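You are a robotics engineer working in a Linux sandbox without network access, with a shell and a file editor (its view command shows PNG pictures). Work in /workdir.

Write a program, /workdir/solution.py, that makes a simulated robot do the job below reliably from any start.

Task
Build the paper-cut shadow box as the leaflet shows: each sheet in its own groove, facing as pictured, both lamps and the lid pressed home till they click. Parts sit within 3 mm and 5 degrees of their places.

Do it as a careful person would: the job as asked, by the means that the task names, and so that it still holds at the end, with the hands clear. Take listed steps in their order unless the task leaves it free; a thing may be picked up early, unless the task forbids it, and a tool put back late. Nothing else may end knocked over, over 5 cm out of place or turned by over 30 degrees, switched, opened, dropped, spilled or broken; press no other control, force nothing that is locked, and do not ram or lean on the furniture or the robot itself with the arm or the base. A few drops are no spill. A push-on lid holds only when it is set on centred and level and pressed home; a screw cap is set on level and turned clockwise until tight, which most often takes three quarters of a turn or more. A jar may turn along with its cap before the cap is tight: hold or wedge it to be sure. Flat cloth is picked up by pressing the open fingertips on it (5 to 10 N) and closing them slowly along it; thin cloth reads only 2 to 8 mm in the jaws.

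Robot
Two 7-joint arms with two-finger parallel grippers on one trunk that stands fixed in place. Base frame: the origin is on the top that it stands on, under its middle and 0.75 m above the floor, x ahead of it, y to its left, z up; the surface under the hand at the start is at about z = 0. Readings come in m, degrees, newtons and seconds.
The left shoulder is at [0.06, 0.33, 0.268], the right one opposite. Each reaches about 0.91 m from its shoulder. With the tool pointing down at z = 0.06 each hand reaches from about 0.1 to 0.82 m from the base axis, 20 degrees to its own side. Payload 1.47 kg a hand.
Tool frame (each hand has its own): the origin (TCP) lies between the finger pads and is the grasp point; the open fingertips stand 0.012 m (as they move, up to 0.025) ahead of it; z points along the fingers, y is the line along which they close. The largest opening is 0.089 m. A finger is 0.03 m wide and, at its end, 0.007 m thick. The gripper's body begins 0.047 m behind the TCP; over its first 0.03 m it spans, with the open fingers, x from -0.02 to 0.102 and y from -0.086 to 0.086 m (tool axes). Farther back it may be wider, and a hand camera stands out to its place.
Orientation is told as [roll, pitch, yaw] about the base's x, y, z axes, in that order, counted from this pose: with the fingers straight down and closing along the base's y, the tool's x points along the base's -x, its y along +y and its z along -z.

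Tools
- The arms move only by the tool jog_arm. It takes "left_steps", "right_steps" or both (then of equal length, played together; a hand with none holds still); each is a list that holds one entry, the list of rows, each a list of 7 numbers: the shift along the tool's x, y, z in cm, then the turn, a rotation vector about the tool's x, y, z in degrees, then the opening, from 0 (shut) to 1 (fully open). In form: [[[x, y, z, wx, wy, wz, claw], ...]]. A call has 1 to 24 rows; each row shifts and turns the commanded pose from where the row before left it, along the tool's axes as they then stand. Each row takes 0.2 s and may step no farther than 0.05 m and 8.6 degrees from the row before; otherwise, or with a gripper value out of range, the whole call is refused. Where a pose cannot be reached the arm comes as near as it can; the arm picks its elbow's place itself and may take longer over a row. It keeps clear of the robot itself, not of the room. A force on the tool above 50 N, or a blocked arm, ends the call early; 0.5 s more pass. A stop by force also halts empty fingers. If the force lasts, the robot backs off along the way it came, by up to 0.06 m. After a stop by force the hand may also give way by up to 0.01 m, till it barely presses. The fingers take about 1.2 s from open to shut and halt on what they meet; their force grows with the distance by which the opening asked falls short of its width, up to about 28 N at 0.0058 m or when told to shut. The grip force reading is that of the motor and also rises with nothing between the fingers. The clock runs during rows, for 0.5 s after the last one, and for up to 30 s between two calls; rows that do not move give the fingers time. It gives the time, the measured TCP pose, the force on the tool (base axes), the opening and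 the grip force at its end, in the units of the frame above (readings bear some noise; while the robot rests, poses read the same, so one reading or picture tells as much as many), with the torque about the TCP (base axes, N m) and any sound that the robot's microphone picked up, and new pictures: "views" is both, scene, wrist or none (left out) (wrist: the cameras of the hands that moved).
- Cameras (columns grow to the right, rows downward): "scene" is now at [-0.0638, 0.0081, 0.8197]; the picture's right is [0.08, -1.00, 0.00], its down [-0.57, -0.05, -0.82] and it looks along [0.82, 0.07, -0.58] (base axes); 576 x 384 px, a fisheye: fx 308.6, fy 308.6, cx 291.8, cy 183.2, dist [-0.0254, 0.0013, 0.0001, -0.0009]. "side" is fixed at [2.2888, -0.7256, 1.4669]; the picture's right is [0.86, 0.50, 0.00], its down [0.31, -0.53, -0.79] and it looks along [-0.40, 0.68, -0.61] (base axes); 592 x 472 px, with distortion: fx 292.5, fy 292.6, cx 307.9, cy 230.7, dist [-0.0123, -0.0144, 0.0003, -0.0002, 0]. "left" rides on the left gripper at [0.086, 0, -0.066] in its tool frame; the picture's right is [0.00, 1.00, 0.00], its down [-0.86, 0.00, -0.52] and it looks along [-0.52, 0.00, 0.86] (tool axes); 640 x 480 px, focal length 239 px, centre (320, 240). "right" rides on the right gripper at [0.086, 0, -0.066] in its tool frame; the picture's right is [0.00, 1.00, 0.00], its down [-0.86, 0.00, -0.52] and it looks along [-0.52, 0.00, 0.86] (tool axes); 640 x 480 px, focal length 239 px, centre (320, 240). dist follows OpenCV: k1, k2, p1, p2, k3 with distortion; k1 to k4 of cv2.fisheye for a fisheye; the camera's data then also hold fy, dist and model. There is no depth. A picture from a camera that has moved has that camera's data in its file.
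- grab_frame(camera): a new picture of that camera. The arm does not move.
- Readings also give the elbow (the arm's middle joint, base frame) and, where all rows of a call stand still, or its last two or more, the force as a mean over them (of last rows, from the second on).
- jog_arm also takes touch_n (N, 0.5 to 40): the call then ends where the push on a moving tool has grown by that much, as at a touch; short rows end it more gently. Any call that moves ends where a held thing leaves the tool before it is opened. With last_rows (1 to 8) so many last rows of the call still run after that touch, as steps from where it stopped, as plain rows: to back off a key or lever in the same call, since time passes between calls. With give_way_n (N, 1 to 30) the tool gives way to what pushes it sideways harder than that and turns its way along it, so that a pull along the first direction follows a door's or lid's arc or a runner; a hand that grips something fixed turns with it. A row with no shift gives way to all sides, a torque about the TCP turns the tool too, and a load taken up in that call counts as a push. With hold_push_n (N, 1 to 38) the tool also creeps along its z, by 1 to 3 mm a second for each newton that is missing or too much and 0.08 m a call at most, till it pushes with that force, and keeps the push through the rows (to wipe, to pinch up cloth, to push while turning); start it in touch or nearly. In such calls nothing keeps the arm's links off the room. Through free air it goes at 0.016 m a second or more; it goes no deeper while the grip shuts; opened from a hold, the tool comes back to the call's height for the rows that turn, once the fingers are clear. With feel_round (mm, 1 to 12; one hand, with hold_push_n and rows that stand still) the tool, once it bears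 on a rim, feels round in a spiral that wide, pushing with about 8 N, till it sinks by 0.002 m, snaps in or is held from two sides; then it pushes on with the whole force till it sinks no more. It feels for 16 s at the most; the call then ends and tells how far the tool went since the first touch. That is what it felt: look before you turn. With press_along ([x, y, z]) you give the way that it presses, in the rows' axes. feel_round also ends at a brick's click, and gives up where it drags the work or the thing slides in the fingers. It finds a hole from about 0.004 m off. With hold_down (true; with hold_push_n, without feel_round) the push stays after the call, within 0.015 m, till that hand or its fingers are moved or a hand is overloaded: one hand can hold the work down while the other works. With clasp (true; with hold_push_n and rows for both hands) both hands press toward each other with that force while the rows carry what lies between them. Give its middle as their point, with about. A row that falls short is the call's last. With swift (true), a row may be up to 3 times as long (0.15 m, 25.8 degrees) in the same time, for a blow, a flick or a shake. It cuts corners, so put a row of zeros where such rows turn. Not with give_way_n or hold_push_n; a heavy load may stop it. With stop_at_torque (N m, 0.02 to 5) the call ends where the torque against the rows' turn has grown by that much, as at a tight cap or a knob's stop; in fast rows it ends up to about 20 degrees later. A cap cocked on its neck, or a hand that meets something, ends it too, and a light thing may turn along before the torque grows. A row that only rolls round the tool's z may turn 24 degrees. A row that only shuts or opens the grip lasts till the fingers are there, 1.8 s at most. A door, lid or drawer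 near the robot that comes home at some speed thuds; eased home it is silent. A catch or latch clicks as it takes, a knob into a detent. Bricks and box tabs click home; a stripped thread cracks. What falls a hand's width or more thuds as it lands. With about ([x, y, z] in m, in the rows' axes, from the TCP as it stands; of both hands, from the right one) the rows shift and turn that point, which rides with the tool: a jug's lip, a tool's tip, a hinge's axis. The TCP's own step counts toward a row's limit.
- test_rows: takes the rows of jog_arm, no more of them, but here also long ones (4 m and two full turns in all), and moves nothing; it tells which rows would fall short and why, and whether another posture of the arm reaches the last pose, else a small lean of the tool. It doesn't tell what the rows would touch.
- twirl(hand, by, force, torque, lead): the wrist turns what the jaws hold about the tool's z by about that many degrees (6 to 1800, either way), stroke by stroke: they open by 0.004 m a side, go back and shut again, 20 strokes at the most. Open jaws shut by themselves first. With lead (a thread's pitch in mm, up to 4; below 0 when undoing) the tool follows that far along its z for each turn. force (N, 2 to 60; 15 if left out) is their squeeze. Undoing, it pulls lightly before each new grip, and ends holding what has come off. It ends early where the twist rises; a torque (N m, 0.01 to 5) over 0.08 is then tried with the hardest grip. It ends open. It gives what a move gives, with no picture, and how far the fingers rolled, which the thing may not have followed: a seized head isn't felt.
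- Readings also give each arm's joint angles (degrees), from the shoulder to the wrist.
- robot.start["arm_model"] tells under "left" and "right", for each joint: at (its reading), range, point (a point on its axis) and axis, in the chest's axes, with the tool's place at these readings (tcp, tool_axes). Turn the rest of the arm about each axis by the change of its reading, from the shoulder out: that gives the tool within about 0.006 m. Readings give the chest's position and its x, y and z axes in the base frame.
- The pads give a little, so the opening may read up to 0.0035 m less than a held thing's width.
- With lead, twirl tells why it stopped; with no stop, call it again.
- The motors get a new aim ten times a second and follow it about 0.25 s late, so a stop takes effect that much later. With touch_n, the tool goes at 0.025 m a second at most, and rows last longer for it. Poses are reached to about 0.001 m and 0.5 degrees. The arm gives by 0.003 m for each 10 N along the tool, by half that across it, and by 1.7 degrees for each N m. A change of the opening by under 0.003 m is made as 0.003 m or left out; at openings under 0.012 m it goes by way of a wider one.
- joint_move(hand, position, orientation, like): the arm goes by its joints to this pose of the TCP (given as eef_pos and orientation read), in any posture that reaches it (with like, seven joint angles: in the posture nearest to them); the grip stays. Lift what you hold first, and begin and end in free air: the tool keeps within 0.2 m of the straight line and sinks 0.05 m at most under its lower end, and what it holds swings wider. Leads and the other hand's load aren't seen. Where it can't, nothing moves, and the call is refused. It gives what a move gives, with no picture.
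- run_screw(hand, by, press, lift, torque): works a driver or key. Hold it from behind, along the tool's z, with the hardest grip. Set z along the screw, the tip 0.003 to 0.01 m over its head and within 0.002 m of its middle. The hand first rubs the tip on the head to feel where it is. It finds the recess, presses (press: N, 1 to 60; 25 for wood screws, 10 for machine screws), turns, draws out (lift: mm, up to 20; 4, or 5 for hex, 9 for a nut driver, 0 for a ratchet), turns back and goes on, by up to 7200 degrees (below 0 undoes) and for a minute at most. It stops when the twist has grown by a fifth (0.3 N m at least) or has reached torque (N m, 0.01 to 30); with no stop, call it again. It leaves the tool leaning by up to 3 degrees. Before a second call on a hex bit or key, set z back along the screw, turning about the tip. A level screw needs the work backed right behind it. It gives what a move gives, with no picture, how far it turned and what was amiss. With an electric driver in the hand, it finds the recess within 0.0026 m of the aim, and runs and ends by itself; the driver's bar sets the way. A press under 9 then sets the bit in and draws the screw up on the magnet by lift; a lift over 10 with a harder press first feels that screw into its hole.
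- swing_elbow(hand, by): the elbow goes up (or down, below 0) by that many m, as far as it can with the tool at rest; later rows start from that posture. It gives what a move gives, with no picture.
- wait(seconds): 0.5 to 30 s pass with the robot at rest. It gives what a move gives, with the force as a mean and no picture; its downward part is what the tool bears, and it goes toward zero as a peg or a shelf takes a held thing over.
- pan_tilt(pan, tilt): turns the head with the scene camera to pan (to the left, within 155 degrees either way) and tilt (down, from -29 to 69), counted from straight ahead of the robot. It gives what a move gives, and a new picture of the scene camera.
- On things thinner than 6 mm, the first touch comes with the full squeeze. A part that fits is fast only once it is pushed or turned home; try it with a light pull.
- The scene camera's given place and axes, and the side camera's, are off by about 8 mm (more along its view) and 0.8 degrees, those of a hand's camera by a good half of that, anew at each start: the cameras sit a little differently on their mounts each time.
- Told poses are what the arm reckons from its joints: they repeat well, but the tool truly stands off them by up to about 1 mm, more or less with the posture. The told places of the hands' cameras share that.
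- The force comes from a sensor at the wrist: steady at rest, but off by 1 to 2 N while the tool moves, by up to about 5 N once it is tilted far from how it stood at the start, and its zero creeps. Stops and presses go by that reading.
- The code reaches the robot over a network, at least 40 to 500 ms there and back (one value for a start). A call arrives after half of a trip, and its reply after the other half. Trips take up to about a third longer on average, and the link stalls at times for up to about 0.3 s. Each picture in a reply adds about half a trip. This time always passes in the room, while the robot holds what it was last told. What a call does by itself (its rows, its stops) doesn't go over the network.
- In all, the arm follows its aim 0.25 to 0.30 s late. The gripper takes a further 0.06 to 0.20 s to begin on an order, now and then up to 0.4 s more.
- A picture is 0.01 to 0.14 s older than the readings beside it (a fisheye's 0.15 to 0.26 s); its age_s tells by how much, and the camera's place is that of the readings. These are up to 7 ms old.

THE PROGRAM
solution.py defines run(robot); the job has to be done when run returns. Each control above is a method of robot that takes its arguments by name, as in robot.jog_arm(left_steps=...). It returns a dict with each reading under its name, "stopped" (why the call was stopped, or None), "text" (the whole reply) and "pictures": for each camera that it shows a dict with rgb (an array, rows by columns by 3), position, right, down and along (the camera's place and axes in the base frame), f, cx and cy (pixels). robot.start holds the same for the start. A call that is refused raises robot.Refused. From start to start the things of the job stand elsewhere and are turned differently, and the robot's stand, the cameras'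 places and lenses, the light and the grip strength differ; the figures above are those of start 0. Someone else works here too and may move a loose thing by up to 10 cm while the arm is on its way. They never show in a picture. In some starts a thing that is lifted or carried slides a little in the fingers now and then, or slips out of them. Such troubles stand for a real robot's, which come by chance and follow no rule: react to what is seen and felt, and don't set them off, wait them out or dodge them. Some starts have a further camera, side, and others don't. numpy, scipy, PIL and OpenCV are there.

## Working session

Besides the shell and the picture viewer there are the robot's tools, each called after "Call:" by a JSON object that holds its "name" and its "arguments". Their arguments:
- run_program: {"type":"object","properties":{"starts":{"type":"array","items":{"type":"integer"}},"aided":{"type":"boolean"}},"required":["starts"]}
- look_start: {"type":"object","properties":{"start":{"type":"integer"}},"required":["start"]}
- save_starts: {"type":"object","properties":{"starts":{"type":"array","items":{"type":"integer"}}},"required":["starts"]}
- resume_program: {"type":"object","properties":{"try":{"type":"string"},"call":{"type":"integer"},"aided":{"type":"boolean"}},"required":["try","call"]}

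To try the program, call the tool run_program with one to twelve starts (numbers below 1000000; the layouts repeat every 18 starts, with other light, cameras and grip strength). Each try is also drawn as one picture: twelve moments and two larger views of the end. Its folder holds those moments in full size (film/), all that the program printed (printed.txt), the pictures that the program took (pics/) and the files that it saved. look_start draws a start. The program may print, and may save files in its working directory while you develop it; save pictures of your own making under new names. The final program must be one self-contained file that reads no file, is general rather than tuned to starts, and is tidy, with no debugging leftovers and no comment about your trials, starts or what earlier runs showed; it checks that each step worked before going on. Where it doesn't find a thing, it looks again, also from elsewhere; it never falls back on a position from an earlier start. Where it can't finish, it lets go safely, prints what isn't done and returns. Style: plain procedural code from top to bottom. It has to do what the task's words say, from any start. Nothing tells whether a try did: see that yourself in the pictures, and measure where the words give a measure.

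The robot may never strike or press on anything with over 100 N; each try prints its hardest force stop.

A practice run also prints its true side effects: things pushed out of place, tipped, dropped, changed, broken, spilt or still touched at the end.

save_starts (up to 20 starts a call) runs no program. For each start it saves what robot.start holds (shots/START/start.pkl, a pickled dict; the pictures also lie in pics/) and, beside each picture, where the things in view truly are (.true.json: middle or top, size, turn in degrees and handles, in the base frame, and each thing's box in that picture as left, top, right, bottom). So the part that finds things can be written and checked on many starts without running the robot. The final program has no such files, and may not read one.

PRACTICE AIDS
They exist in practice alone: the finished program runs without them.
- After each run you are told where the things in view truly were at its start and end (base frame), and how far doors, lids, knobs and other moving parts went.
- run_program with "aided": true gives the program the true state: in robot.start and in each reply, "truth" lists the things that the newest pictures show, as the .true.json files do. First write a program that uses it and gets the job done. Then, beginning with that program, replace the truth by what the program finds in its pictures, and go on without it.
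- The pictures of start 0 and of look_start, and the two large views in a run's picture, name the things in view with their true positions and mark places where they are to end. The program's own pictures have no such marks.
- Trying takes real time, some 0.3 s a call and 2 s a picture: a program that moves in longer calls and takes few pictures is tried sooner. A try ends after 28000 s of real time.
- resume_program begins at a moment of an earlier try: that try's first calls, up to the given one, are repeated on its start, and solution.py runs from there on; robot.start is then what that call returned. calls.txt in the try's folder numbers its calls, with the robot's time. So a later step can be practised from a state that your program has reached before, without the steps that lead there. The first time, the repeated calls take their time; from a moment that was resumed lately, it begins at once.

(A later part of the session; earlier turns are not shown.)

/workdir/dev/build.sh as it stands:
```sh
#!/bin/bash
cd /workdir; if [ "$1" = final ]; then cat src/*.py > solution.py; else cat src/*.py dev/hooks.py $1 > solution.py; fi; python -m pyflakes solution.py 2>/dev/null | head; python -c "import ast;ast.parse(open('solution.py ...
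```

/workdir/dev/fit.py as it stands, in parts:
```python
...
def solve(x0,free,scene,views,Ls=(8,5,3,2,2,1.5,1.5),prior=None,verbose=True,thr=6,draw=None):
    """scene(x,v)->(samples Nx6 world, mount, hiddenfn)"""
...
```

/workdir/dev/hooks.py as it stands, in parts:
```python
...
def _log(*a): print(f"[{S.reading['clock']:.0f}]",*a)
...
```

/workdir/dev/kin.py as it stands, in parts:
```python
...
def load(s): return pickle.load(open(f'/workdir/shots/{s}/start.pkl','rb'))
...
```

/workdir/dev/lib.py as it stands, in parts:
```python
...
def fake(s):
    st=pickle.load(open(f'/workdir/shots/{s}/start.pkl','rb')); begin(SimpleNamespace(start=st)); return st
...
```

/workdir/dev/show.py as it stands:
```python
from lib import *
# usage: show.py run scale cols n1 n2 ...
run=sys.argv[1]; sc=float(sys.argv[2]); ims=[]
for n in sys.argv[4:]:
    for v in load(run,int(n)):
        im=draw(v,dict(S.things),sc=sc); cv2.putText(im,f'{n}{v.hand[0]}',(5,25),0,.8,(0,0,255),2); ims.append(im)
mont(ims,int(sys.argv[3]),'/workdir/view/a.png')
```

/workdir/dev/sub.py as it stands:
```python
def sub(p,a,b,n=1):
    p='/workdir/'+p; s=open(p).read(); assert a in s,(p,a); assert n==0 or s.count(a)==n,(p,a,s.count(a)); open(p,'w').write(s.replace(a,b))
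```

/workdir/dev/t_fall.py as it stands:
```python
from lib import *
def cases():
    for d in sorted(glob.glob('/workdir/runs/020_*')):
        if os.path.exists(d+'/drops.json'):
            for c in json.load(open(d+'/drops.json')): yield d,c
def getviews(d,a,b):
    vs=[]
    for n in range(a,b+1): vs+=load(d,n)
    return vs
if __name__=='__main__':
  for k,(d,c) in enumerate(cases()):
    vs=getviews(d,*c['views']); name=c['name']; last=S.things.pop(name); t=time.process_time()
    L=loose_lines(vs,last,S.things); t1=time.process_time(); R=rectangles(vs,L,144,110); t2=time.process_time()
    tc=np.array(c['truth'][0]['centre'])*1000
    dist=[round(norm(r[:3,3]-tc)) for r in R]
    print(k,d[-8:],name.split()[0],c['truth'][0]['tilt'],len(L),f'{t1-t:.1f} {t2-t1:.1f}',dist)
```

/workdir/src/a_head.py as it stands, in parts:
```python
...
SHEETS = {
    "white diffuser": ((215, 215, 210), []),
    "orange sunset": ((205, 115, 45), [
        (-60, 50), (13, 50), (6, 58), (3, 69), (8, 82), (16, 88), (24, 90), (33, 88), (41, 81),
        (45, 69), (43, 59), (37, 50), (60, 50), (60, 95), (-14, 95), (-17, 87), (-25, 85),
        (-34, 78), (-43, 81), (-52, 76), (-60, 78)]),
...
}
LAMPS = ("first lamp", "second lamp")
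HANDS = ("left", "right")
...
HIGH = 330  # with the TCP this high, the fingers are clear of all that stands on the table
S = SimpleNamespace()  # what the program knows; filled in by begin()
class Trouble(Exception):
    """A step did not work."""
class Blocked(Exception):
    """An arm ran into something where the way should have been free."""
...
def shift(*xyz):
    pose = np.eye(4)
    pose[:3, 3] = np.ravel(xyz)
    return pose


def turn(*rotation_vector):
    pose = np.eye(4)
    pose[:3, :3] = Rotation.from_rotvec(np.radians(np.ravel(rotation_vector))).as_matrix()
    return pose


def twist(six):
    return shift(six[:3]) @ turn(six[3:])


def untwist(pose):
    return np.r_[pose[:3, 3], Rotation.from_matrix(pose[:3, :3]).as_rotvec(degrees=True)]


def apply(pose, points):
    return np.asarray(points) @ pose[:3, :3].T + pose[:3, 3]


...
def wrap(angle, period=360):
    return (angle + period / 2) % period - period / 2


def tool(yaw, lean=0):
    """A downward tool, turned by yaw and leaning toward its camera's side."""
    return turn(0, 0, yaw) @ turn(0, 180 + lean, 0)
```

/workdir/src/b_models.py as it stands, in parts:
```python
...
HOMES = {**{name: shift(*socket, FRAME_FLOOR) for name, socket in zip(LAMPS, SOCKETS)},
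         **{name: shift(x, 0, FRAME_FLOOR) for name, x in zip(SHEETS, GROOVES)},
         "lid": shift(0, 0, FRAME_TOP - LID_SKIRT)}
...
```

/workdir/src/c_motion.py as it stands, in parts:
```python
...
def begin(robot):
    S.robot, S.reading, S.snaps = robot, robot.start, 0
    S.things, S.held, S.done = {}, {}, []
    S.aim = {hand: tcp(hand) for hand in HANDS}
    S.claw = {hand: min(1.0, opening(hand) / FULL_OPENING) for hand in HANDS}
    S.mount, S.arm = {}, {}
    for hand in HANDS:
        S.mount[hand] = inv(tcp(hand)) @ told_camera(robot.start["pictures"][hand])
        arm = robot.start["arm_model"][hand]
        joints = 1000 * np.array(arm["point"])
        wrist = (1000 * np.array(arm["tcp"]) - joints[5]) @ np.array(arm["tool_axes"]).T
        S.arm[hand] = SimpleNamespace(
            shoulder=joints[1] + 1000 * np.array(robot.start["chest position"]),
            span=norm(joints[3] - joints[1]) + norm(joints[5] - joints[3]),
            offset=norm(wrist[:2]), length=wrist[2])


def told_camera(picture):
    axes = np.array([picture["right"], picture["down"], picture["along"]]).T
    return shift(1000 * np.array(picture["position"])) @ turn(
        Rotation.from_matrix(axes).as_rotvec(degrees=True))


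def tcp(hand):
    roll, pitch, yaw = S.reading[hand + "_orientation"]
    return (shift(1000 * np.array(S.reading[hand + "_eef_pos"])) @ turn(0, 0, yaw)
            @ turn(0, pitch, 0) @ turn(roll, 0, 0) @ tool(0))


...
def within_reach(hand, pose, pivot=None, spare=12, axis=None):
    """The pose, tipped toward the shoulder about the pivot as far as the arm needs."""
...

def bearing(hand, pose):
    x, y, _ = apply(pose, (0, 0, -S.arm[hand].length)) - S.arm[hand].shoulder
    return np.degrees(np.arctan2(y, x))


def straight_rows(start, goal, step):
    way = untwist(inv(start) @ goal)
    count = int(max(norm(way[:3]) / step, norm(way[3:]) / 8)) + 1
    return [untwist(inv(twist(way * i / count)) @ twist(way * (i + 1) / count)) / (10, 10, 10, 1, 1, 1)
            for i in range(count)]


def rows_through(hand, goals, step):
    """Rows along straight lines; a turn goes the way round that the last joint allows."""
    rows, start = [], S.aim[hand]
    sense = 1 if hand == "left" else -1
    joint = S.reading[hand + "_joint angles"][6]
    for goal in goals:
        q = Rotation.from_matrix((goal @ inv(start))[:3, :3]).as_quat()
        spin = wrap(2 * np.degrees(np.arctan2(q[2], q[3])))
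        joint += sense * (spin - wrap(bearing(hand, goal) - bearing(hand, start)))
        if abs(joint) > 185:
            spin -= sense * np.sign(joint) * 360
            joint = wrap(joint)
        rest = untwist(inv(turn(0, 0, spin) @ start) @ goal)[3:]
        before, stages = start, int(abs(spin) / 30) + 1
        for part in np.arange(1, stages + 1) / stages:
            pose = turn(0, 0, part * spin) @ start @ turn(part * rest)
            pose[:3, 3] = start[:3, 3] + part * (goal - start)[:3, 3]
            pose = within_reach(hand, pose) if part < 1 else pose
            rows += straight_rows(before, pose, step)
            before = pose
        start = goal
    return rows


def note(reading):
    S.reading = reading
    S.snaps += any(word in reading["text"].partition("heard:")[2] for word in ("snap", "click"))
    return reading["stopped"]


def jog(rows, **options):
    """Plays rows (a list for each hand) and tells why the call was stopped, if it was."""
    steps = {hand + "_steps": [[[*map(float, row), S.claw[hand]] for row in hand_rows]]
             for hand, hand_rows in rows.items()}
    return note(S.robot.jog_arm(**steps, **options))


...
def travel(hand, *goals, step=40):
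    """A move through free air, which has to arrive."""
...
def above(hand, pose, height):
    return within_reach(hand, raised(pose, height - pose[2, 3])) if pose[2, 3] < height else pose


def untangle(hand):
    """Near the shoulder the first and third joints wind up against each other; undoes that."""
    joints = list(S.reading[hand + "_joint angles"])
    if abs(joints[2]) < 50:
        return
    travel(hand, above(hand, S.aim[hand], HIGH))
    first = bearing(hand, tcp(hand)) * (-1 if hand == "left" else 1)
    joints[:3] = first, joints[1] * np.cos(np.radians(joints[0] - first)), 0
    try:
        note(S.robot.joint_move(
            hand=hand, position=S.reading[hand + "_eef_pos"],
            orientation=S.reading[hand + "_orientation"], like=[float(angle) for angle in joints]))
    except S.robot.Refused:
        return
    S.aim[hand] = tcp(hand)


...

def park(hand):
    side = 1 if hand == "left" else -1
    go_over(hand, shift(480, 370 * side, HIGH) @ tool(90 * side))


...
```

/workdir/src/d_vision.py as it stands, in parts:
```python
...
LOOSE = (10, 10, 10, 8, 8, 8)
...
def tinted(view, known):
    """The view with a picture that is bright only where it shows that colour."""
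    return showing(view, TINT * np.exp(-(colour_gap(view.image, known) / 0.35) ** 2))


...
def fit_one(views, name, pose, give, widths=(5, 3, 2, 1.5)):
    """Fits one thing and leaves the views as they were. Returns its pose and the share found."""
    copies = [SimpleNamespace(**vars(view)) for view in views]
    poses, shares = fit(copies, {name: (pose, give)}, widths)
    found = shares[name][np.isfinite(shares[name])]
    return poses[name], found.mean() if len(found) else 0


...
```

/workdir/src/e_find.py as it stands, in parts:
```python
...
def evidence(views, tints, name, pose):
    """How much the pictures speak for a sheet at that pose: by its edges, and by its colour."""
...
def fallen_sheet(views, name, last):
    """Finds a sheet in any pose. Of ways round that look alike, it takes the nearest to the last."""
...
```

```bash
cd /workdir/dev; python - <<'E'
import json,glob
for s in range(18):
    T={}
    for f in glob.glob(f'/workdir/shots/{s}/pics/000_*.true.json'):
        for t in json.load(open(f))['things']: T[t['name']]=t
    print(s,[(n[:14],[round(x,2) for x in t.get('centre',[])],[round(x,2) for x in t.get('size',[])]) for n,t in T.items() if not any(w in n for w in ('cutout','lamp','pane','diffuser','lid','frame','leaflet','shadow box'))])
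E
python - <<'E'
import pickle,numpy as np
np.set_printoptions(precision=3,suppress=True,linewidth=200)
st=pickle.load(open('/workdir/shots/0/start.pkl','rb'))
for k,v in st['arm_model']['right'].items(): print(k,np.array(v))
E
cat kin.py; grep -rn "swing_elbow" /workdir/runs/*/calls.txt | head -3
```

```text
0 []
1 []
2 [('tied bouquet', [0.14, -0.67, 0.22], [0.38, 0.29, 0.43]), ('glass jar', [0.15, -0.67, 0.08], [0.1, 0.1, 0.16])]
3 [('tied bouquet', [0.09, -0.62, 0.22], [0.38, 0.29, 0.43]), ('glass jar', [0.1, -0.61, 0.08], [0.1, 0.1, 0.16]), ('red t-shirt', [0.58, -0.72, 0.03], [])]
4 []
5 [('tied bouquet', [0.19, -0.77, 0.22], [0.38, 0.29, 0.43]), ('glass jar', [0.2, -0.77, 0.08], [0.1, 0.1, 0.16])]
6 []
7 [('tied bouquet', [0.14, -0.72, 0.22], [0.38, 0.29, 0.43]), ('glass jar', [0.15, -0.71, 0.08], [0.1, 0.1, 0.16])]
8 [('tied bouquet', [0.09, -0.67, 0.22], [0.38, 0.29, 0.43]), ('glass jar', [0.1, -0.67, 0.08], [0.1, 0.1, 0.16])]
9 []
10 [('red t-shirt', [0.58, -0.72, 0.03], []), ('tied bouquet', [0.09, -0.62, 0.22], [0.38, 0.29, 0.43]), ('glass jar', [0.1, -0.61, 0.08], [0.1, 0.1, 0.16]), ('bead spoon', [0.44, -1.0, 0.01], [0.14, 0.03, 0.01])]
11 []
12 []
13 [('tied bouquet', [0.14, -0.62, 0.22], [0.38, 0.29, 0.43])]
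14 []
15 []
16 [('tied bouquet', [0.14, -0.67, 0.22], [0.38, 0.29, 0.43]), ('glass jar', [0.15, -0.67, 0.08], [0.1, 0.1, 0.16])]
17 []
at [ 108.05  -36.13  -80.25   90.53  -35.68   95.21 -153.72]
range [[-175.  175.]
 [-116.  118.]
 [-175.  175.]
 [  -3.  181.]
 [-175.  175.]
 [ -95.  178.]
 [-175.  175.]]
point [[ 0.06  -0.33   0.   ]
 [ 0.06  -0.33   0.   ]
 [ 0.114 -0.494  0.237]
 [ 0.161 -0.471  0.242]
 [ 0.481 -0.364  0.336]
 [ 0.481 -0.364  0.336]
 [ 0.549 -0.33   0.239]]
axis [[ 0.     0.     1.   ]
 [-0.951 -0.31   0.   ]
 [ 0.183 -0.561  0.808]
 [-0.408  0.704  0.581]
 [ 0.893  0.441  0.092]
 [-0.443  0.897  0.   ]
 [ 0.001  0.001 -1.   ]]
slides [False False False False False False False]
tcp [ 0.55 -0.33  0.09]
tool_axes [[-1.     0.    -0.001]
 [ 0.     1.     0.001]
 [ 0.001  0.001 -1.   ]]
import numpy as np, pickle
from scipy.spatial.transform import Rotation as Rot
R0=np.diag([-1.,1,-1])
def rot(rpy): return Rot.from_euler('xyz',rpy,degrees=True).as_matrix()@R0
def load(s): return pickle.load(open(f'/workdir/shots/{s}/start.pkl','rb'))
def fk(m,q,chest=np.array([0,0,.268])):
    T=np.eye(4); pts=[]; axs=[]
    for i in range(7):
        a=np.array(m['axis'][i]);a/=np.linalg.norm(a);p=np.array(m['point'][i])
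        pts.append(T[:3,:3]@p+T[:3,3]+chest); axs.append(T[:3,:3]@a)
        R=Rot.from_rotvec(a*np.radians(q[i]-m['at'][i])).as_matrix()
        A=np.eye(4);A[:3,:3]=R;A[:3,3]=p-R@p
        T=T@A
    return T[:3,:3]@np.array(m['tcp'])+T[:3,3]+chest, T[:3,:3]@np.array(m['tool_axes']).T, np.array(pts), np.array(axs)

def rodr(a,t):
    K=np.array([[0,-a[2],a[1]],[a[2],0,-a[0]],[-a[1],a[0],0]])
    return np.eye(3)+np.sin(t)*K+(1-np.cos(t))*K@K
class Arm:
    def __init__(s,m):
        s.m=m; s.ax=np.array(m['axis']); s.ax/=np.linalg.norm(s.ax,axis=1)[:,None]
        s.pt=np.array(m['point'])+[0,0,.268]; s.at=np.array(m['at']); s.tcp=np.array(m['tcp'])+[0,0,.268]; s.R=np.array(m['tool_axes']).T
        s.lo,s.hi=np.array(m['range']).T
    def fk(s,q):
        R=np.eye(3);t=np.zeros(3);P=[];A=[]
        for i in range(7):
            P.append(R@s.pt[i]+t);A.append(R@s.ax[i])
            Ri=rodr(s.ax[i],np.radians(q[i]-s.at[i]))
            t=t+R@(s.pt[i]-Ri@s.pt[i]);R=R@Ri
        return R@s.tcp+t,R@s.R,np.array(P),np.array(A)
    def ik(s,p,R,q0,fix3=True,it=60):
        q=np.array(q0,float)
        for _ in range(it):
            pp,RR,P,A=s.fk(q)
            e=np.r_[p-pp,0.3*Rot.from_matrix(R@RR.T).as_rotvec()]
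            if np.linalg.norm(e)<1e-5: break
            J=np.vstack([np.cross(A,pp-P).T,0.3*A.T])
            if fix3: J[:,2]=0
            dq=np.degrees(J.T@np.linalg.solve(J@J.T+(1e-5+0.02*np.linalg.norm(e)**1)*np.eye(6)*0.1,e))
            dq*=min(1,20/np.abs(dq).max())
            q=q+dq
            q[:6]=np.clip(q[:6],s.lo[:6],s.hi[:6]); q[6]=(q[6]+180)%360-180
        return q,np.linalg.norm(e)
```

```bash
cd /workdir; cat > /tmp/x.py <<'E'

def _sw(hand):
    sh=S.arm[hand].shoulder
    w=apply(tcp(hand),(0,0,-S.arm[hand].length))-sh; e=1000*np.array(S.reading[hand+'_elbow'])-sh
    return (w[0]*e[1]-w[1]*e[0])/norm(w[:2])
def _st(h,tag): _log(tag,np.round(S.reading[h+'_joint angles']),1000*np.array(S.reading[h+'_elbow']),round(_sw(h)),tcp(h)[:3,3])
def _run(robot):
    begin(robot); h='right'; _st(h,'start'); park('left')
    def sw(by=.2):
        p=tcp(h); note(robot.swing_elbow(hand=h,by=by)); _st(h,'  swing'); _log('   ',untwist(inv(p)@tcp(h)),[l[:200] for l in S.reading['text'].split('\n') if not l.startswith(('left_','right_','clock','chest','head'))])
    sw()
    for goal in (shift(490,-343,330)@tool(-90,0),shift(490,-343,330)@tool(90,45),shift(490,-343,330)@tool(-90,45),shift(490,-343,330)@tool(180,-45),shift(430,-300,330)@tool(0,60),shift(560,-70,330)@tool(90,70)):
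        try: rows=rows_through(h,[within_reach(h,goal)],40)
        except Trouble: continue
        _log('goal',len(rows))
        while rows:
            if jog({h:rows[:8]}): return
            rows=rows[8:]; _st(h,'  move')
            if abs(_sw(h))>70: sw()
        S.aim[h]=tcp(h); _log('miss',untwist(inv(within_reach(h,goal))@tcp(h)))
E
dev/build.sh /tmp/x.py
```

```text
1451 solution.py
```

Call:
{"name": "run_program", "arguments": {"starts": [0], "aided": true}}

```text
start 0: the program ran to its end; ended at 62 s after 31 calls; force stops 0; side effects: none; picture: runs/023_start0/film.png
truly, at the start (base frame, m): grooved frame middle [0.61, 0.051, 0.074], turned 93.0 degrees; gold-edged pane middle [0.659, -0.187, 0.067], turned 93.0 degrees; black fir cutout middle [0.569, -0.192, 0.067], turned 93.0 degrees; blue boat cutout middle [0.749, -0.182, 0.067], turned 93.0 degrees; green hill cutout middle [0.524, -0.195, 0.067], turned 93.0 degrees; purple mountain cutout middle [0.704, -0.184, 0.067], turned 93.0 degrees; orange sunset cutout middle [0.614, -0.19, 0.067], turned 93.0 degrees; white diffuser middle [0.479, -0.197, 0.067], turned 93.0 degrees; battery lamp middle [0.479, 0.233, 0.061], turned 93.0 degrees; battery lamp middle [0.474, 0.323, 0.061], turned 93.0 degrees; oak lid middle [0.614, 0.305, 0.031], turned 162.0 degrees; leaflet middle [0.288, 0.101, 0.133], turned 97.0 degrees
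truly, at the end (base frame, m): grooved frame middle [0.61, 0.051, 0.074], turned 93.0 degrees; gold-edged pane middle [0.659, -0.187, 0.067], turned 93.0 degrees; black fir cutout middle [0.569, -0.192, 0.067], turned 93.0 degrees; blue boat cutout middle [0.749, -0.182, 0.067], turned 93.0 degrees; green hill cutout middle [0.524, -0.195, 0.067], turned 93.0 degrees; purple mountain cutout middle [0.704, -0.184, 0.067], turned 93.0 degrees; orange sunset cutout middle [0.614, -0.19, 0.067], turned 93.0 degrees; white diffuser middle [0.479, -0.197, 0.067], turned 93.0 degrees; battery lamp middle [0.479, 0.233, 0.061], turned 93.0 degrees; battery lamp middle [0.474, 0.323, 0.061], turned 93.0 degrees; oak lid middle [0.614, 0.305, 0.031], turned 162.0 degrees; shadow box board middle [0.6, 0.05, 0.021], turned 93.0 degrees; leaflet middle [0.288, 0.101, 0.133], turned 97.0 degrees
[62] miss [ 15.3  12.7  19.7  23.   -7.8 -14.3]
```

```bash
cd /workdir; cut -c1-220 runs/023_start0/log.txt
```

```text
[0] start [ 108.  -36.  -80.   90.  -36.   95. -154.] [ 160.1 -471.1  510. ] -141 [ 549.5 -329.9  357.5]
[5]   swing [ 109.   -9. -102.   93.   -9.   85. -173.] [ 127.1 -367.8  555.9] -38 [ 549.2 -329.9  357.3]
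[5]     [ 0.3 -0.   0.2  0.1 -0.  -0. ] ['right hand out of reach, approached as far as the arm can: row 1']
[5] goal 12
[7]   move [ 100.   19. -113.  105.   18.   83. -136.] [  94. -245.  551.] 86 [ 509.6 -338.8  338.6]
[8]   swing [ 108.   15. -117.  105.   13.   82. -132.] [  89.  -268.   558.1] 63 [ 510.  -338.4  338.9]
[8]     [ 0.1  0.5 -0.3 -0.   0.1 -0.2] ['right hand out of reach, approached as far as the arm can: row 1']
[10]   move [ 105.   24. -120.  110.   21.   83. -109.] [  79.2 -227.1  546. ] 103 [ 490.  -342.5  329.6]
[11]   swing [ 134.   13. -141.  111.    8.   80.  -99.] [  65.9 -288.   563.1] 42 [ 489.9 -342.8  330. ]
[11]     [-0.3 -0.1 -0.4 -0.   0.  -0.1] ['right hand out of reach, approached as far as the arm can: row 1']
[11] miss [ 0.2 -0.1  0.  -0.2 -0.2  0.1]
[11] goal 24
[13]   move [ 128.   26. -142.  122.   28.   70.  -54.] [  30.9 -239.9  549.9] 86 [ 489.9 -342.4  329.6]
[14]   swing [ 138.   23. -150.  123.   23.   68.  -50.] [  25. -263.  556.] 62 [ 490.2 -343.   329.7]
[14]     [-0.   0.7 -0.1 -0.   0.   0. ] ['right hand out of reach, approached as far as the arm can: row 1']
[17]   move [ 124.   46. -132.  136.   29.   52.    8.] [ -11.9 -153.9  497. ] 185 [ 490.  -342.9  329.5]
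[18]   swing [ 159.   31. -158.  137.   -5.   46.   33.] [ -33.9 -271.9  545.1] 71 [ 490.1 -342.9  330. ]
[18]     [ 0.3 -0.1 -0.4  0.  -0.  -0.1] ['right hand out of reach, approached as far as the arm can: row 1']
[21]   move [ 107.   33. -104.  114.  -13.   76.   94.] [  64.1 -172.   520.1] 147 [ 490.2 -343.2  329.8]
[22]   swing [ 121.   13. -107.  112.  -31.   84.  109.] [  77. -261.  557.] 59 [ 489.8 -342.7  329.8]
[22]     [-0.4  0.4 -0.4  0.2 -0.1 -0.1] ['right hand out of reach, approached as far as the arm can: row 1']
[22] miss [-0.4  0.2 -0.1 -0.  -0.2 -0.6]
[22] goal 24
[24]   move [ 155.   39. -152.  149.  -13.   29.   43.] [ -65.2 -246.1  525.2] 114 [ 489.8 -342.4  330. ]
[26]   swing [ 162.   37. -159.  148.  -22.   30.   50.] [ -65.  -269.   531.1] 92 [ 489.8 -342.5  329.5]
[26]     [-0.3  0.1  0.4 -0.   0.1 -0.1] ['right hand out of reach, approached as far as the arm can: row 1']
[29]   move [ 111.   47. -140.  142.   74.   71.  -87.] [  23.  -145.1  497.9] 162 [ 489.8 -342.6  330.8]
[31]   swing [ 142.   35. -160.  143.   60.   52.  -79.] [ -30.9 -237.9  535.9] 56 [ 489.7 -342.8  329.5]
[31]     [-1.1  0.1  0.8 -0.  -0.   0.2] ['right hand out of reach, approached as far as the arm can: row 1']
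[33]   move [ 124.    1. -148.  109.   41.   93. -120.] [ 104.  -345.8  562. ] 3 [ 490.  -342.6  329.7]
[33] miss [ 0.1  0.   0.5 -0.4  0.  -0.2]
[33] goal 16
[35]   move [ 118.   17. -128.  110.   13.   81.  -57.] [  71.1 -263.   557.9] 67 [ 490.3 -342.7  330.6]
[38]   move [ 153.  -43. -128.   54.  -20.  139.   19.] [ 279.  -396.1  458.9] -62 [ 490.2 -342.1  330. ]
[38] miss [ 0.1 -0.9 -0.1 -0.1 -0.3 -0. ]
[38] goal 28
[40]   move [ 111.   14. -112.  104.    0.   90.  -55.] [  88.  -266.   556.9] 61 [ 472.4 -330.8  330.1]
[43]   move [ 129.   17. -142.  113.   23.   88. -120.] [  57.1 -275.2  560.9] 54 [ 456.1 -318.6  330. ]
[45]   move [ 139.  -20. -137.   84.    9.  120. -148.] [ 186.1 -393.   529.9] -50 [ 438.7 -306.4  329.8]
[47]   move [ 149.  -41. -126.   67.   -7.  142. -150.] [ 266.8 -404.   467.8] -84 [ 430.  -300.9  330.2]
[48]   swing [ 160.  -35. -145.   67.   -2.  141. -161.] [ 261.1 -372.2  484.1] -52 [ 429.8 -300.4  330. ]
[48]     [-0.1  0.5  0.3 -0.   0.3 -0.1] ['right hand out of reach, approached as far as the arm can: row 1']
[48] miss [ 0.1 -0.4  0.2 -0.2  0.   0.1]
[48] goal 40
[50]   move [ 136.  -19. -142.   94.   33.  113. -126.] [ 179.  -400.8  532. ] -48 [ 456.2 -254.9  329.3]
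[52]   move [ 130.   20. -146.  133.   73.   84. -108.] [  43.  -265.   558.2] 59 [ 482.2 -208.5  329.4]
[55]   move [ 139.   54. -124.  148.  105.   36.  -63.] [ -77.9 -153.   463.9] 212 [ 507.9 -162.   330.2]
[56]   swing [ 168.   31. -142.  145.  103.   10.  -75.] [ -47.  -274.1  540.1] 87 [ 507.9 -162.1  330.3]
[56]     [ 0.1  0.1 -0.1 -0.   0.1 -0.1] ['right hand out of reach, approached as far as the arm can: row 1']
[58]   move [ 90.  32. -54.  94. 137. -55. -67.] [ 100.9 -147.   500. ] 91 [ 533.5 -116.2  329.9]
[60]   swing [ 76.  25. -31.  96. 123. -62. -58.] [ 127.  -177.   513.9] 51 [ 533.5 -116.5  330.1]
[60]     [ 0.3  0.2  0.   0.  -0.  -0. ] ['right hand out of reach, approached as far as the arm can: row 1']
[62]   jog r {} [546.2 -94.3 330.1] F [-0.3, 0.0, 0.2] T [0.02, 0.05, 0.05] op 88.7 ['right hand out of reach, approached as far as the arm can: row 5 (row 5: joint 6 at its end (1 is at the shoulder); short by 0.007 m a
[62]   move [ 55.  63. -34.  28. 148. -95. -73.] [ 245.8 -117.   362. ] 0 [546.2 -94.3 330.1]
[62] miss [ 15.3  12.7  19.7  23.   -7.8 -14.3]
rss 101 cpu 1
```

```bash
cd /workdir; grep -n -A6 "plan slants" runs/022_start2/log.txt | head -12 | cut -c1-250; sed -n '/^1[0-9][0-9] /p' runs/022_start2/calls.txt | awk '$2>325 && $2<345'; cd dev; python show.py 022_start2 1 2 33 34 35 36
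```

```text
56:[311]   NOTE plan slants 45 60 goal [-135.  -11.   72.   90.    0.   -0.]
57-[330]   untangle right [  20.   26.  -54.   84.   57.  108. -125.] -> [ -10.   18.  -13.   86.   44.   98. -118.] [ 0.3  0.3 -0.3]
58-[342]   TROUBLE in stand_up : the fingers did not get it
59-[342]   TROUBLE in fetch_sheet : the fingers did not get it
60-The white diffuser: the fingers did not get it.
61-[342] find_again right white diffuser
62-[359]   untangle right [-60. -35.  54. 116.  27.  87. 167.] -> [-45. -26.  46. 117.  18.  82. 175.] [-0.1 -0.3  0.1]
--
67:[425]   NOTE plan slants 60 45 goal [-135.  -11.   72.   90.    0.   -0.]
68-[453]   TROUBLE in stand_up : the fingers did not get it
69-[453]   TROUBLE in fetch_sheet : the fingers did not get it
70-The white diffuser: the fingers did not get it.
146 326.7 s jog_arm
147 327.9 s jog_arm
148 329.8 s joint_move
149 331.9 s jog_arm
150 334.4 s jog_arm
151 336.4 s jog_arm
152 337.7 s jog_arm
153 339.6 s jog_arm
154 341.5 s jog_arm
155 342.9 s jog_arm
```

View /workdir/view/a.png

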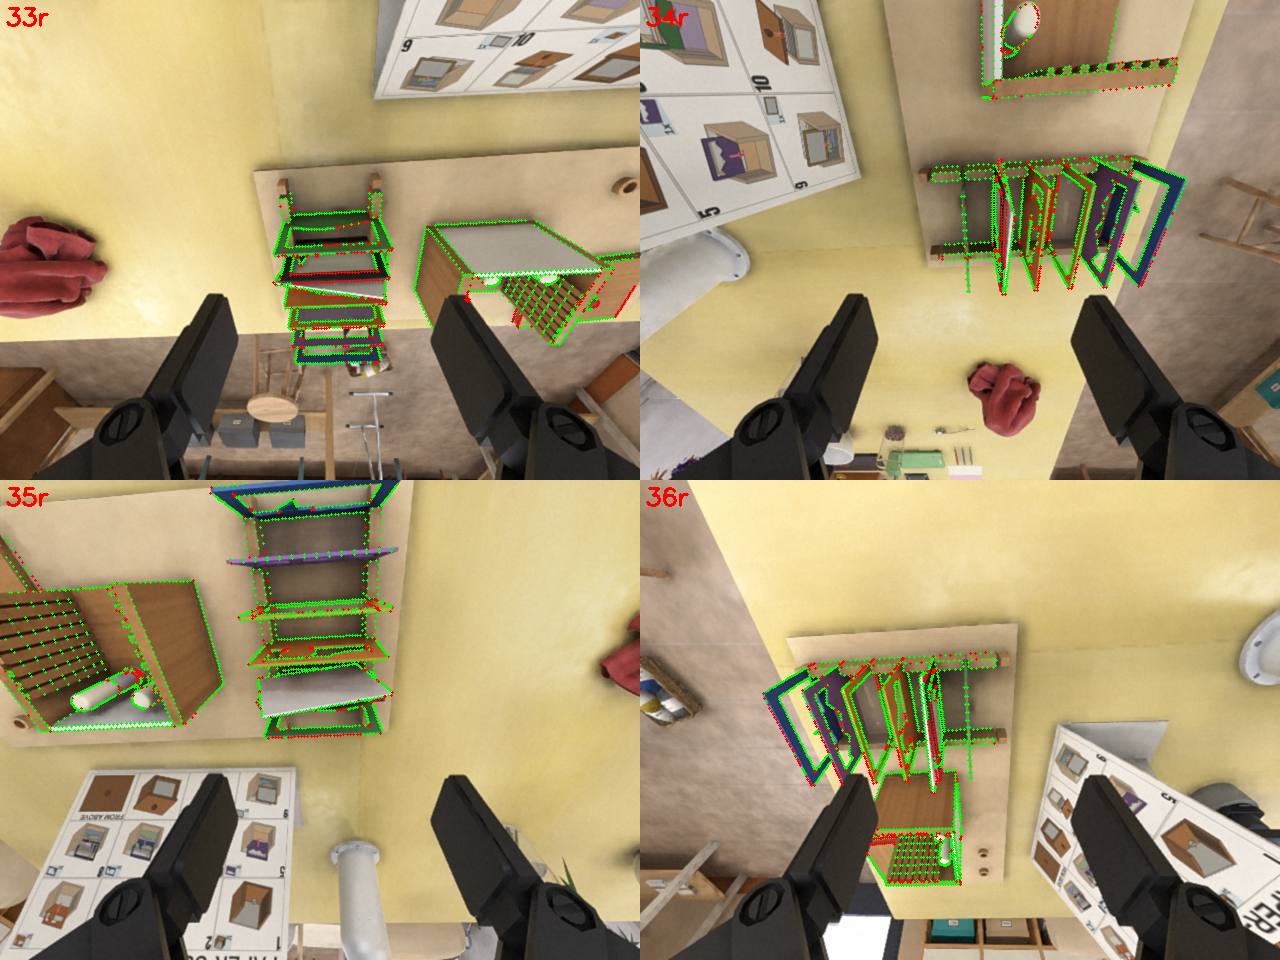

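```bash
cd /workdir/dev; cat > t.py <<'E'
from t_fall import *
for run,a,name,true in (('022_start7',29,'orange sunset',None),('022_start7',33,'orange sunset',None),('022_start7',37,'orange sunset',None),('022_start7',41,'orange sunset',None),('022_start8',22,'white diffuser',None),('022_start8',26,'white diffuser',None),('022_start2',25,'white diffuser',1),('022_start2',29,'white diffuser',1)):
    vs=getviews(run,a,a+3); last=S.things.pop(name); tints=[tinted(v,SHEETS[name][0]) for v in vs]
    p=S.things['frame']@(HOMES[name] if true is None else twist(np.array([-52.1,-251.3,125.,-164.8,-0.5,-0.6])))
    print(run,a,[v.tcp[:3,3].round() for v in vs[:1]],'true',np.round(evidence(vs,tints,name,p)),end=' ')
    q,sh=fit_one(vs,name,p,LOOSE); print('fit',untwist(inv(p)@q).round(1),round(sh,2),np.round(evidence(vs,tints,name,q)),end=' ')
    r=fallen_sheet(vs,name,last); print(None if r is None else np.round(evidence(vs,tints,name,r)))
E
python t.py; python show.py 022_start7 1 2 29 30 31 32
```

```text
022_start7 29 [array([ 529., -169.,  300.])] true [82. 38.] fit [ 0.4  2.4 -0.9  1.3 -0.4 -0.5] 0.92 [85. 38.] None
022_start7 33 [array([526., -49., 300.])] true [98. 32.] fit [ 0.7  1.1 -2.  -0.1 -0.7  0. ] 0.94 [95. 31.] None
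022_start7 37 [array([ 529., -319.,  300.])] true [66. 18.] fit [ 0.2  1.  -0.   0.8 -0.  -0.5] 0.86 [62. 18.] None
022_start7 41 [array([ 530., -170.,  300.])] true [78. 34.] fit [ 0.5  2.4 -0.9  1.2 -0.4 -0.3] 0.92 [94. 33.] [94. 33.]
022_start8 22 [array([ 405., -125.,  301.])] true [82. 50.] fit [ 0.5  4.2 -0.9  1.  -0.3  0.2] 0.86 [64. 48.] None
022_start8 26 [array([461.,  -1., 300.])] true [76. 97.] fit [ 0.3 -0.9  0.2  0.  -0.1  0.2] 0.95 [74. 96.] [ 84. 127.]
022_start2 25 [array([ 446., -236.,  301.])] true [128.  82.] fit [ 0.3 -0.1 -0.2 -0.   0.1  0. ] 0.89 [126.  84.] None
022_start2 29 [array([ 492., -226.,  300.])] true [ 82. 100.] fit [ 0.  -0.   0.1  0.   0.1 -0. ] 0.88 [82. 99.] [82. 99.]
```

View /workdir/view/a.png

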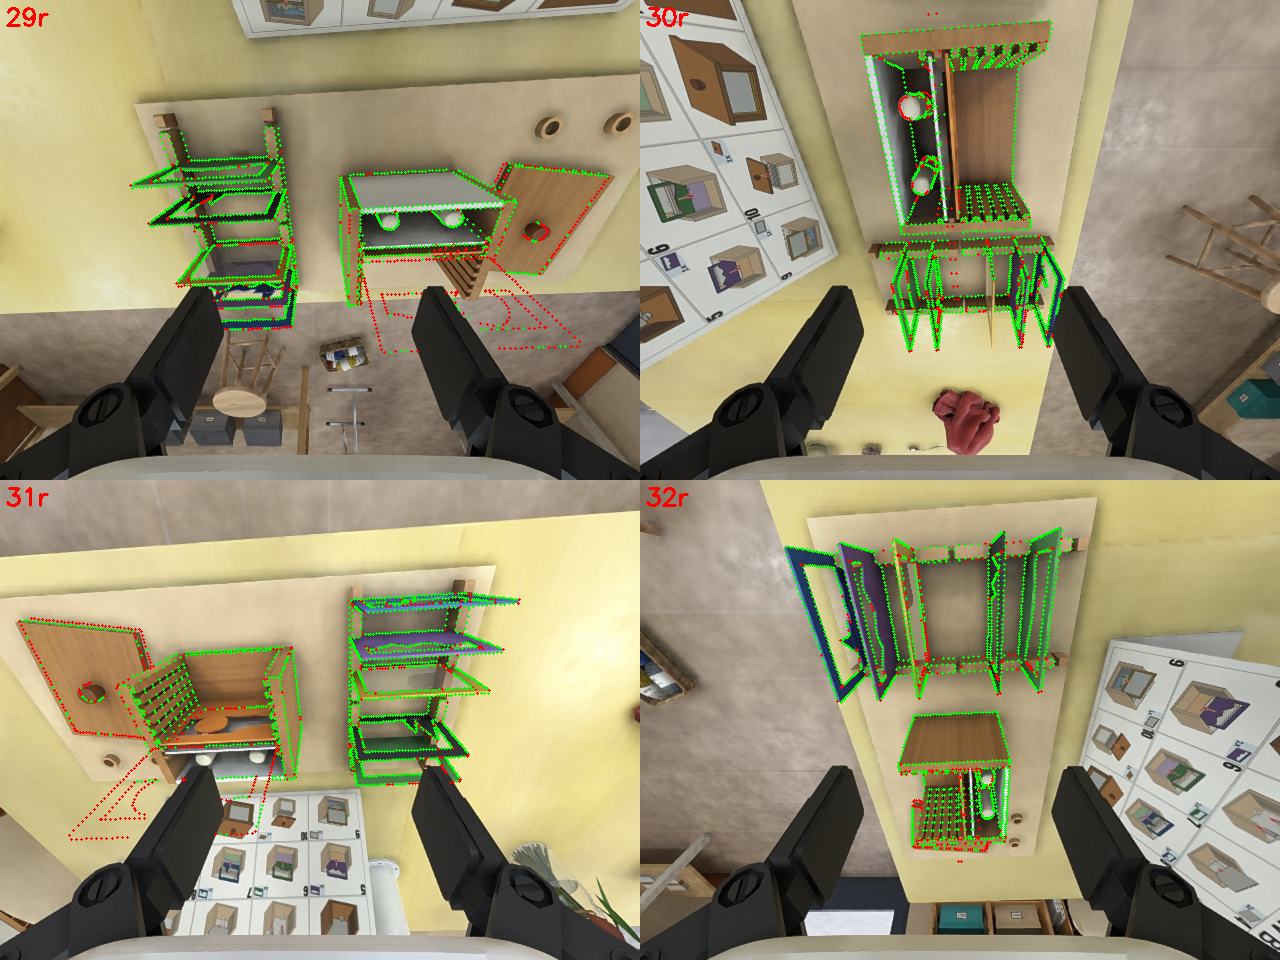

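```bash
cd /workdir; cp -r src /tmp/src_022; cat dev/t9.py; cat > /tmp/ed.py <<'E'
import sys; sys.path.insert(0,'/workdir/dev')
from sub import sub
import re
A='/workdir/src/a_head.py'; C='/workdir/src/c_motion.py'; E_='/workdir/src/e_find.py'; P='/workdir/src/f0_plan.py'; J='/workdir/src/f_job.py'
sub(A,'''LAMPS = (''','''SYMMETRIC = ("white diffuser", "gold pane")
LAMPS = (''')
sub(C,'''        joints = 1000 * np.array(arm["point"])
        wrist = (1000 * np.array(arm["tcp"]) - joints[5]) @ np.array(arm["tool_axes"]).T
        S.arm[hand] = SimpleNamespace(
            shoulder=joints[1] + 1000 * np.array(robot.start["chest position"]),
            span=norm(joints[3] - joints[1]) + norm(joints[5] - joints[3]),
            offset=norm(wrist[:2]), length=wrist[2])
''','''        chest = np.array(robot.start["chest position"])
        joints = 1000 * (chest + arm["point"])
        end = shift(1000 * (chest + arm["tcp"])) @ turned_to(arm["tool_axes"])
        wrist = apply(inv(end), joints[5])
        S.arm[hand] = SimpleNamespace(
            joints=joints, axes=np.array(arm["axis"]), angles=np.array(arm["at"]), end=end,
            limits=np.array(arm["range"]), shoulder=joints[1], offset=norm(wrist[:2]),
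            length=-wrist[2], span=norm(joints[3] - joints[1]) + norm(joints[5] - joints[3]))
''')
sub(C,'''    axes = np.array([picture["right"], picture["down"], picture["along"]]).T
    return shift(1000 * np.array(picture["position"])) @ turn(
        Rotation.from_matrix(axes).as_rotvec(degrees=True))
''','''    return shift(1000 * np.array(picture["position"])) @ turned_to(
        [picture["right"], picture["down"], picture["along"]])
''')
sub(A,'''def twist(six):''','''def turned_to(axes):
    return turn(Rotation.from_matrix(np.transpose(axes)).as_rotvec(degrees=True))


def twist(six):''')
s=open(C).read()
a=s.index('def bearing('); b=s.index('def straight_rows')
s=s[:a]+'''def posture(hand, pose):
    """The joint angles for a pose with the elbow upright, or None if there are no easy ones."""
    arm = S.arm[hand]
    x, y, _ = apply(pose, (0, 0, -arm.length)) - arm.shoulder
    angles = np.array([np.degrees(np.arctan2(y, x)) * arm.axes[0, 2], 10, 0, 100, 0, 85, 0])
    for _ in range(25):
        link, lines = np.eye(4), []
        for point, axis, change in zip(arm.joints, arm.axes, angles - arm.angles):
            lines.append((apply(link, point), link[:3, :3] @ axis))
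            link = link @ shift(point) @ turn(change * axis) @ shift(-point)
        end = link @ arm.end
        miss = np.r_[(pose - end)[:3, 3], 5 * untwist(pose @ inv(end))[3:]]
        if norm(miss) < 1:
            angles = wrap(angles)
            easy = (angles > arm.limits[:, 0] + 2) & (angles < arm.limits[:, 1] - 2)
            return angles if easy.all() and angles[5] > 15 and angles[3] > 15 else None
        slopes = np.array([np.r_[np.radians(np.cross(axis, end[:3, 3] - point)), 5 * axis]
                           for point, axis in lines])
        slopes[2] = 0
        step = slopes @ np.linalg.solve(slopes.T @ slopes + 0.01 * np.eye(6), miss)
        angles = angles + step * min(1, 25 / abs(step[:6]).max())
    return None


'''+s[b:]
a=s.index('def rows_through('); b=s.index('def note(')
s=s[:a]+'''def rows_through(hand, goals, step):
    rows, start = [], S.aim[hand]
    for goal in goals:
        way = untwist(inv(start) @ goal)
        stages = int(norm(way[3:]) / 30) + 1
        between = [within_reach(hand, start @ twist(way * i / stages)) for i in range(1, stages)]
        for pose in between + [goal]:
            rows += straight_rows(start, pose, step)
            start = pose
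    return rows


'''+s[b:]
a=s.index('def untangle('); b=s.index('def park(')
s=s[:a]+'''def swing(hand, goal):
    """Goes to a pose high above the table by the joints, which sets the elbow upright."""
    for spin in (0, 16, -16):
        pose = within_reach(hand, goal @ turn(0, 0, spin))
        angles = posture(hand, pose)
        if angles is not None:
            orientation = Rotation.from_matrix((pose @ tool(0))[:3, :3]).as_euler("xyz", degrees=True)
            if note(S.robot.joint_move(hand=hand, position=(pose[:3, 3] / 1000).tolist(),
                                       orientation=orientation.tolist(), like=angles.tolist())):
                raise Blocked(f"the {hand} arm was stopped on its way")
            S.aim[hand] = tcp(hand)
            return
    raise Trouble("it is out of reach")


def go_over(hand, goal, height=HIGH):
    """Up to that height, across, and down to the goal. Wide turns are made high up."""
    angles = posture(hand, above(hand, goal, height))
    if angles is None or (abs(angles - S.reading[hand + "_joint angles"]) > (60, 60, 45, 80, 75, 60, 100)).any():
        height = max(height, HIGH)
        travel(hand, above(hand, S.aim[hand], height))
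        swing(hand, above(hand, goal, height))
        travel(hand, goal)
    else:
        travel(hand, above(hand, S.aim[hand], height), above(hand, goal, height), goal)


'''+s[b:]
open(C,'w').write(s)
E
python /tmp/ed.py; grep -n "bearing" src/*.py; cd dev; cat > t.py <<'E'
from lib import *
for run in ('019_start12','022_start0'):
  fake(int(run.split('start')[1])); arm=S.arm
  d='/workdir/runs/'+run
  for f in sorted(glob.glob(d+'/v*.pkl'))[::2]:
    D=pickle.load(open(f,'rb')); S.reading=r=D['r']; h=D['hands'][0]; t=time.process_time()
    q=posture(h,tcp(h)); print(f[-8:-4],h,np.round(r[h+'_joint angles']).astype(int),None if q is None else q.round().astype(int),round(time.process_time()-t,3))
E
python t.py
```

```text
from lib import *
for k,name,S.things,S.arm in pickle.load(open('/tmp/fallen.pkl','rb')):
    t=time.process_time(); P=S.things[name]; pts=hand_points(16); B=obstacles()
    std=[l for l in (25,35,45) if free('right',P@edge_grasp(0,0,l),pts,B)]
    keys=[(q,a,l,r) for q in (0,90,180,270) for a in range(-54,55,18) if abs(a)<40 or q%180==0 for l in range(-60,61,15) for r in (0,180)]
    G=[edge_grasp(*x[:3])@turn(0,0,x[3]) for x in keys]
    slots=[S.things['rack']@shift(x,0,0) for x in SLOTS]; slots=sorted([s for s in slots if vacant(name,s)],key=lambda s:abs(s[0,3]-550))
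    ways=[np.eye(4),turn(0,0,180)]+[shift(0,-66,72)@turn(0,0,f)@turn(q,0,0)@shift(0,0,-55) for q in (90,270) for f in (0,180)]
    goals=[s@w for w in ways for s in slots]
    try:
        g,goal=plan('right',name,G,goals,16); i=[j for j,x in enumerate(goals) if x is goal][0]
        r=(keys[[j for j,x in enumerate(G) if x is g][0]],'way',i//len(slots),'slants',round(180-slant(P@g)),round(180-slant(goal@g)))
    except Trouble: r=None
    print(k,name.split()[0],round(slant(P)),'normal z',round(P[2,0],2),'std',std,r,f'{time.process_time()-t:.1f}s',len(pts))
src/c_motion.py:54:def bearing(hand, pose):
src/c_motion.py:74:        joint += sense * (spin - wrap(bearing(hand, goal) - bearing(hand, start)))
src/c_motion.py:148:    first = bearing(hand, tcp(hand)) * (-1 if hand == "left" else 1)
src/f_job.py:255:    if abs(wrap(heading(end) - bearing(hand, end) - 45)) > 90:Traceback (most recent call last):
  File "/tmp/ed.py", line 5, in <module>
    sub(A,'''LAMPS = (''','''SYMMETRIC = ("white diffuser", "gold pane")
    ~~~^^^^^^^^^^^^^^^^^^^^^^^^^^^^^^^^^^^^^^^^^^^^^^^^^^^^^^^^^^^^^^^^^
    LAMPS = (''')
    ^^^^^^^^^^^^^
  File "/workdir/dev/sub.py", line 2, in sub
    p='/workdir/'+p; s=open(p).read(); assert a in s,(p,a); assert n==0 or s.count(a)==n,(p,a,s.count(a)); open(p,'w').write(s.replace(a,b))
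                       ~~~~^^^
FileNotFoundError: [Errno 2] No such file or directory: '/workdir//workdir/src/a_head.py'
Traceback (most recent call last):
  File "/workdir/dev/t.py", line 7, in <module>
    q=posture(h,tcp(h)); print(f[-8:-4],h,np.round(r[h+'_joint angles']).astype(int),None if q is None else q.round().astype(int),round(time.process_time()-t,3))
      ^^^^^^^
NameError: name 'posture' is not defined
```

```bash
cd /workdir; sed -i "s#^    p='/workdir/'+p;#    p=p if p.startswith('/') else '/workdir/'+p;#" dev/sub.py; cat dev/sub.py; python /tmp/ed.py; cd dev; python t.py
```

```text
def sub(p,a,b,n=1):
    p=p if p.startswith('/') else '/workdir/'+p; s=open(p).read(); assert a in s,(p,a); assert n==0 or s.count(a)==n,(p,a,s.count(a)); open(p,'w').write(s.replace(a,b))
v001 left [  51   30  -32   46   16  106 -152] [  34   27    0   47    0  104 -146] 0.003
v003 left [  34   39  -36   50   34  105 -126] [  17   35    0   52   13  100 -117] 0.002
v005 left [ 50  -9 -11 117 -17  57  46] [ 38  -9   0 117 -14  56  44] 0.002
v007 left [ 48 -38 -30 133 -18  72  -4] [  8 -32   0 133   4  69 -23] 0.002
v009 right [  18   44  -16   49   44  102 -110] [  11   43    0   50   33   99 -107] 0.002
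v011 right [ 86  14 -47  90   1  68  41] [ 45  10   0  90 -11  69  48] 0.002
v013 right [ 44  10 -42  94  16  79 -91] [  5   7   0  94  10  78 -87] 0.002
v015 left [ 41 -12 -26 142  -7  50  24] [ 15 -11   0 142   0  50  18] 0.002
v017 left [ 49  23 -16 104   8  55  33] [ 35  22   0 104   0  55  38] 0.002
v019 left [ 49  23 -16 103   8  55  33] [ 35  22   0 104   0  55  38] 0.002
v021 left [ 49  17 -16  94   5  70  35] [35 16  0 94  0 70 38] 0.002
v023 left [ 48  23 -15 104   7  55  34] [ 35  22   0 104   0  55  38] 0.002
v025 left [ 42   9 -15 104   2  67  30] [ 28   8   0 105   0  67  32] 0.002
v027 left [ 44  15 -17 114   5  51  29] [ 29  15   0 115  -1  51  33] 0.002
v029 left [ 44  15 -17 115   6  50  28] [ 28  14   0 115   0  50  32] 0.002
v031 right [ 32 -23 -25 148  20  52 -96] [   6  -20    0  147   30   56 -105] 0.002
v033 right [ 48  18 -20  95  33  61 -79] [ 30  17   0  95  26  59 -75] 0.002
v035 right [ 48  19 -20  98  34  58 -81] [ 31  18   0  98  27  55 -77] 0.002
v037 right [ 47  20 -21  91  34  63 -80] [ 29  19   0  92  26  60 -76] 0.002
v039 right [  27   24  -27   97   39   67 -109] [   5   22    0   98   28   63 -103] 0.002
v041 right [ 46  23 -21  88  34  64 -80] [ 29  21   0  89  26  61 -76] 0.003
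v043 right [  36  -13  -29  139   23   53 -100] [   6  -11    0  138   30   56 -105] 0.002
v045 right [ 48  27 -25  87  38  64 -83] [ 28  25   0  88  26  59 -77] 0.002
v047 right [ 46  29 -25  80  38  69 -82] [ 28  27   0  81  25  64 -75] 0.002
v049 right [  38   -3  -32  130   29   55 -104] [   6   -2    0  129   30   56 -106] 0.002
v051 right [ 47  33 -29  73  41  73 -82] [ 27  30   0  75  25  67 -74] 0.002
v053 right [  38   17  -37  109   40   64 -111] [   5   13    0  110   29   60 -104] 0.002
v055 right [ 45  35 -28  70  41  73 -82] [ 27  32   0  72  25  67 -75] 0.003
v057 left [ 32  10 -29 108   5  63  88] [  5   9   0 108   0  63  92] 0.002
v059 left [ 42  23 -15  95   7  64  62] [29 22  0 95  0 63 67] 0.002
v001 left [  45   28  -19   47    9  104 -150] [  34   27    0   47    0  104 -146] 0.003
v003 left [  27   40  -25   44   30  103 -123] [  16   38    0   45   14  100 -118] 0.003
v005 left [ 36  -2   0 107 -14  60  42] [ 36  -2   0 107 -14  60  42] 0.002
v007 left [ 28 -23 -17 126  -4  66 -17] [  7 -22   0 126   4  66 -24] 0.002
v009 right [  -8   50   38   47    7   92 -102] [   9   46    0   45   35   97 -112] 0.003
v011 right [ 30  19  14  79 -16  72  47] [ 42  18   0  80 -10  71  44] 0.002
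v013 right [-15  19  25  80   2  81 -81] [  5  18   0  80  10  81 -87] 0.002
v015 left [ -3  -2  16 131   1  51  16] [ 13  -2   0 131   0  51  17] 0.002
v017 left [ 13  32  24  92 -14  60  44] [32 29  0 92  0 59 35] 0.002
v019 left [ 5 19 24 93 -8 70 34] [26 17  0 93  0 69 29] 0.001
v021 right [ -28  -12   32  137   37   59 -111] [   6  -10    0  138   30   56 -106] 0.002
v023 right [ -1  30  38  84   5  60 -64] [ 28  25   0  83  26  63 -76] 0.002
v025 right [-27  17  35 110  18  57 -97] [   5   14    0  109   29   60 -104] 0.002
v027 right [  9  35  31  61 -17  88 -54] [ 27  32   0  62   0  87 -63] 0.002
v029 right [  9  18   4  82  -1  80 103] [ 13  18   0  83   0  80 102] 0.002
v031 right [ 25  10  -2  92   0  77 -67] [ 24  10   0  92   0  77 -66] 0.002
v033 right [ 27   2 -21 103   0  75  96] [  6   2   0 103   0  75  96] 0.002
```

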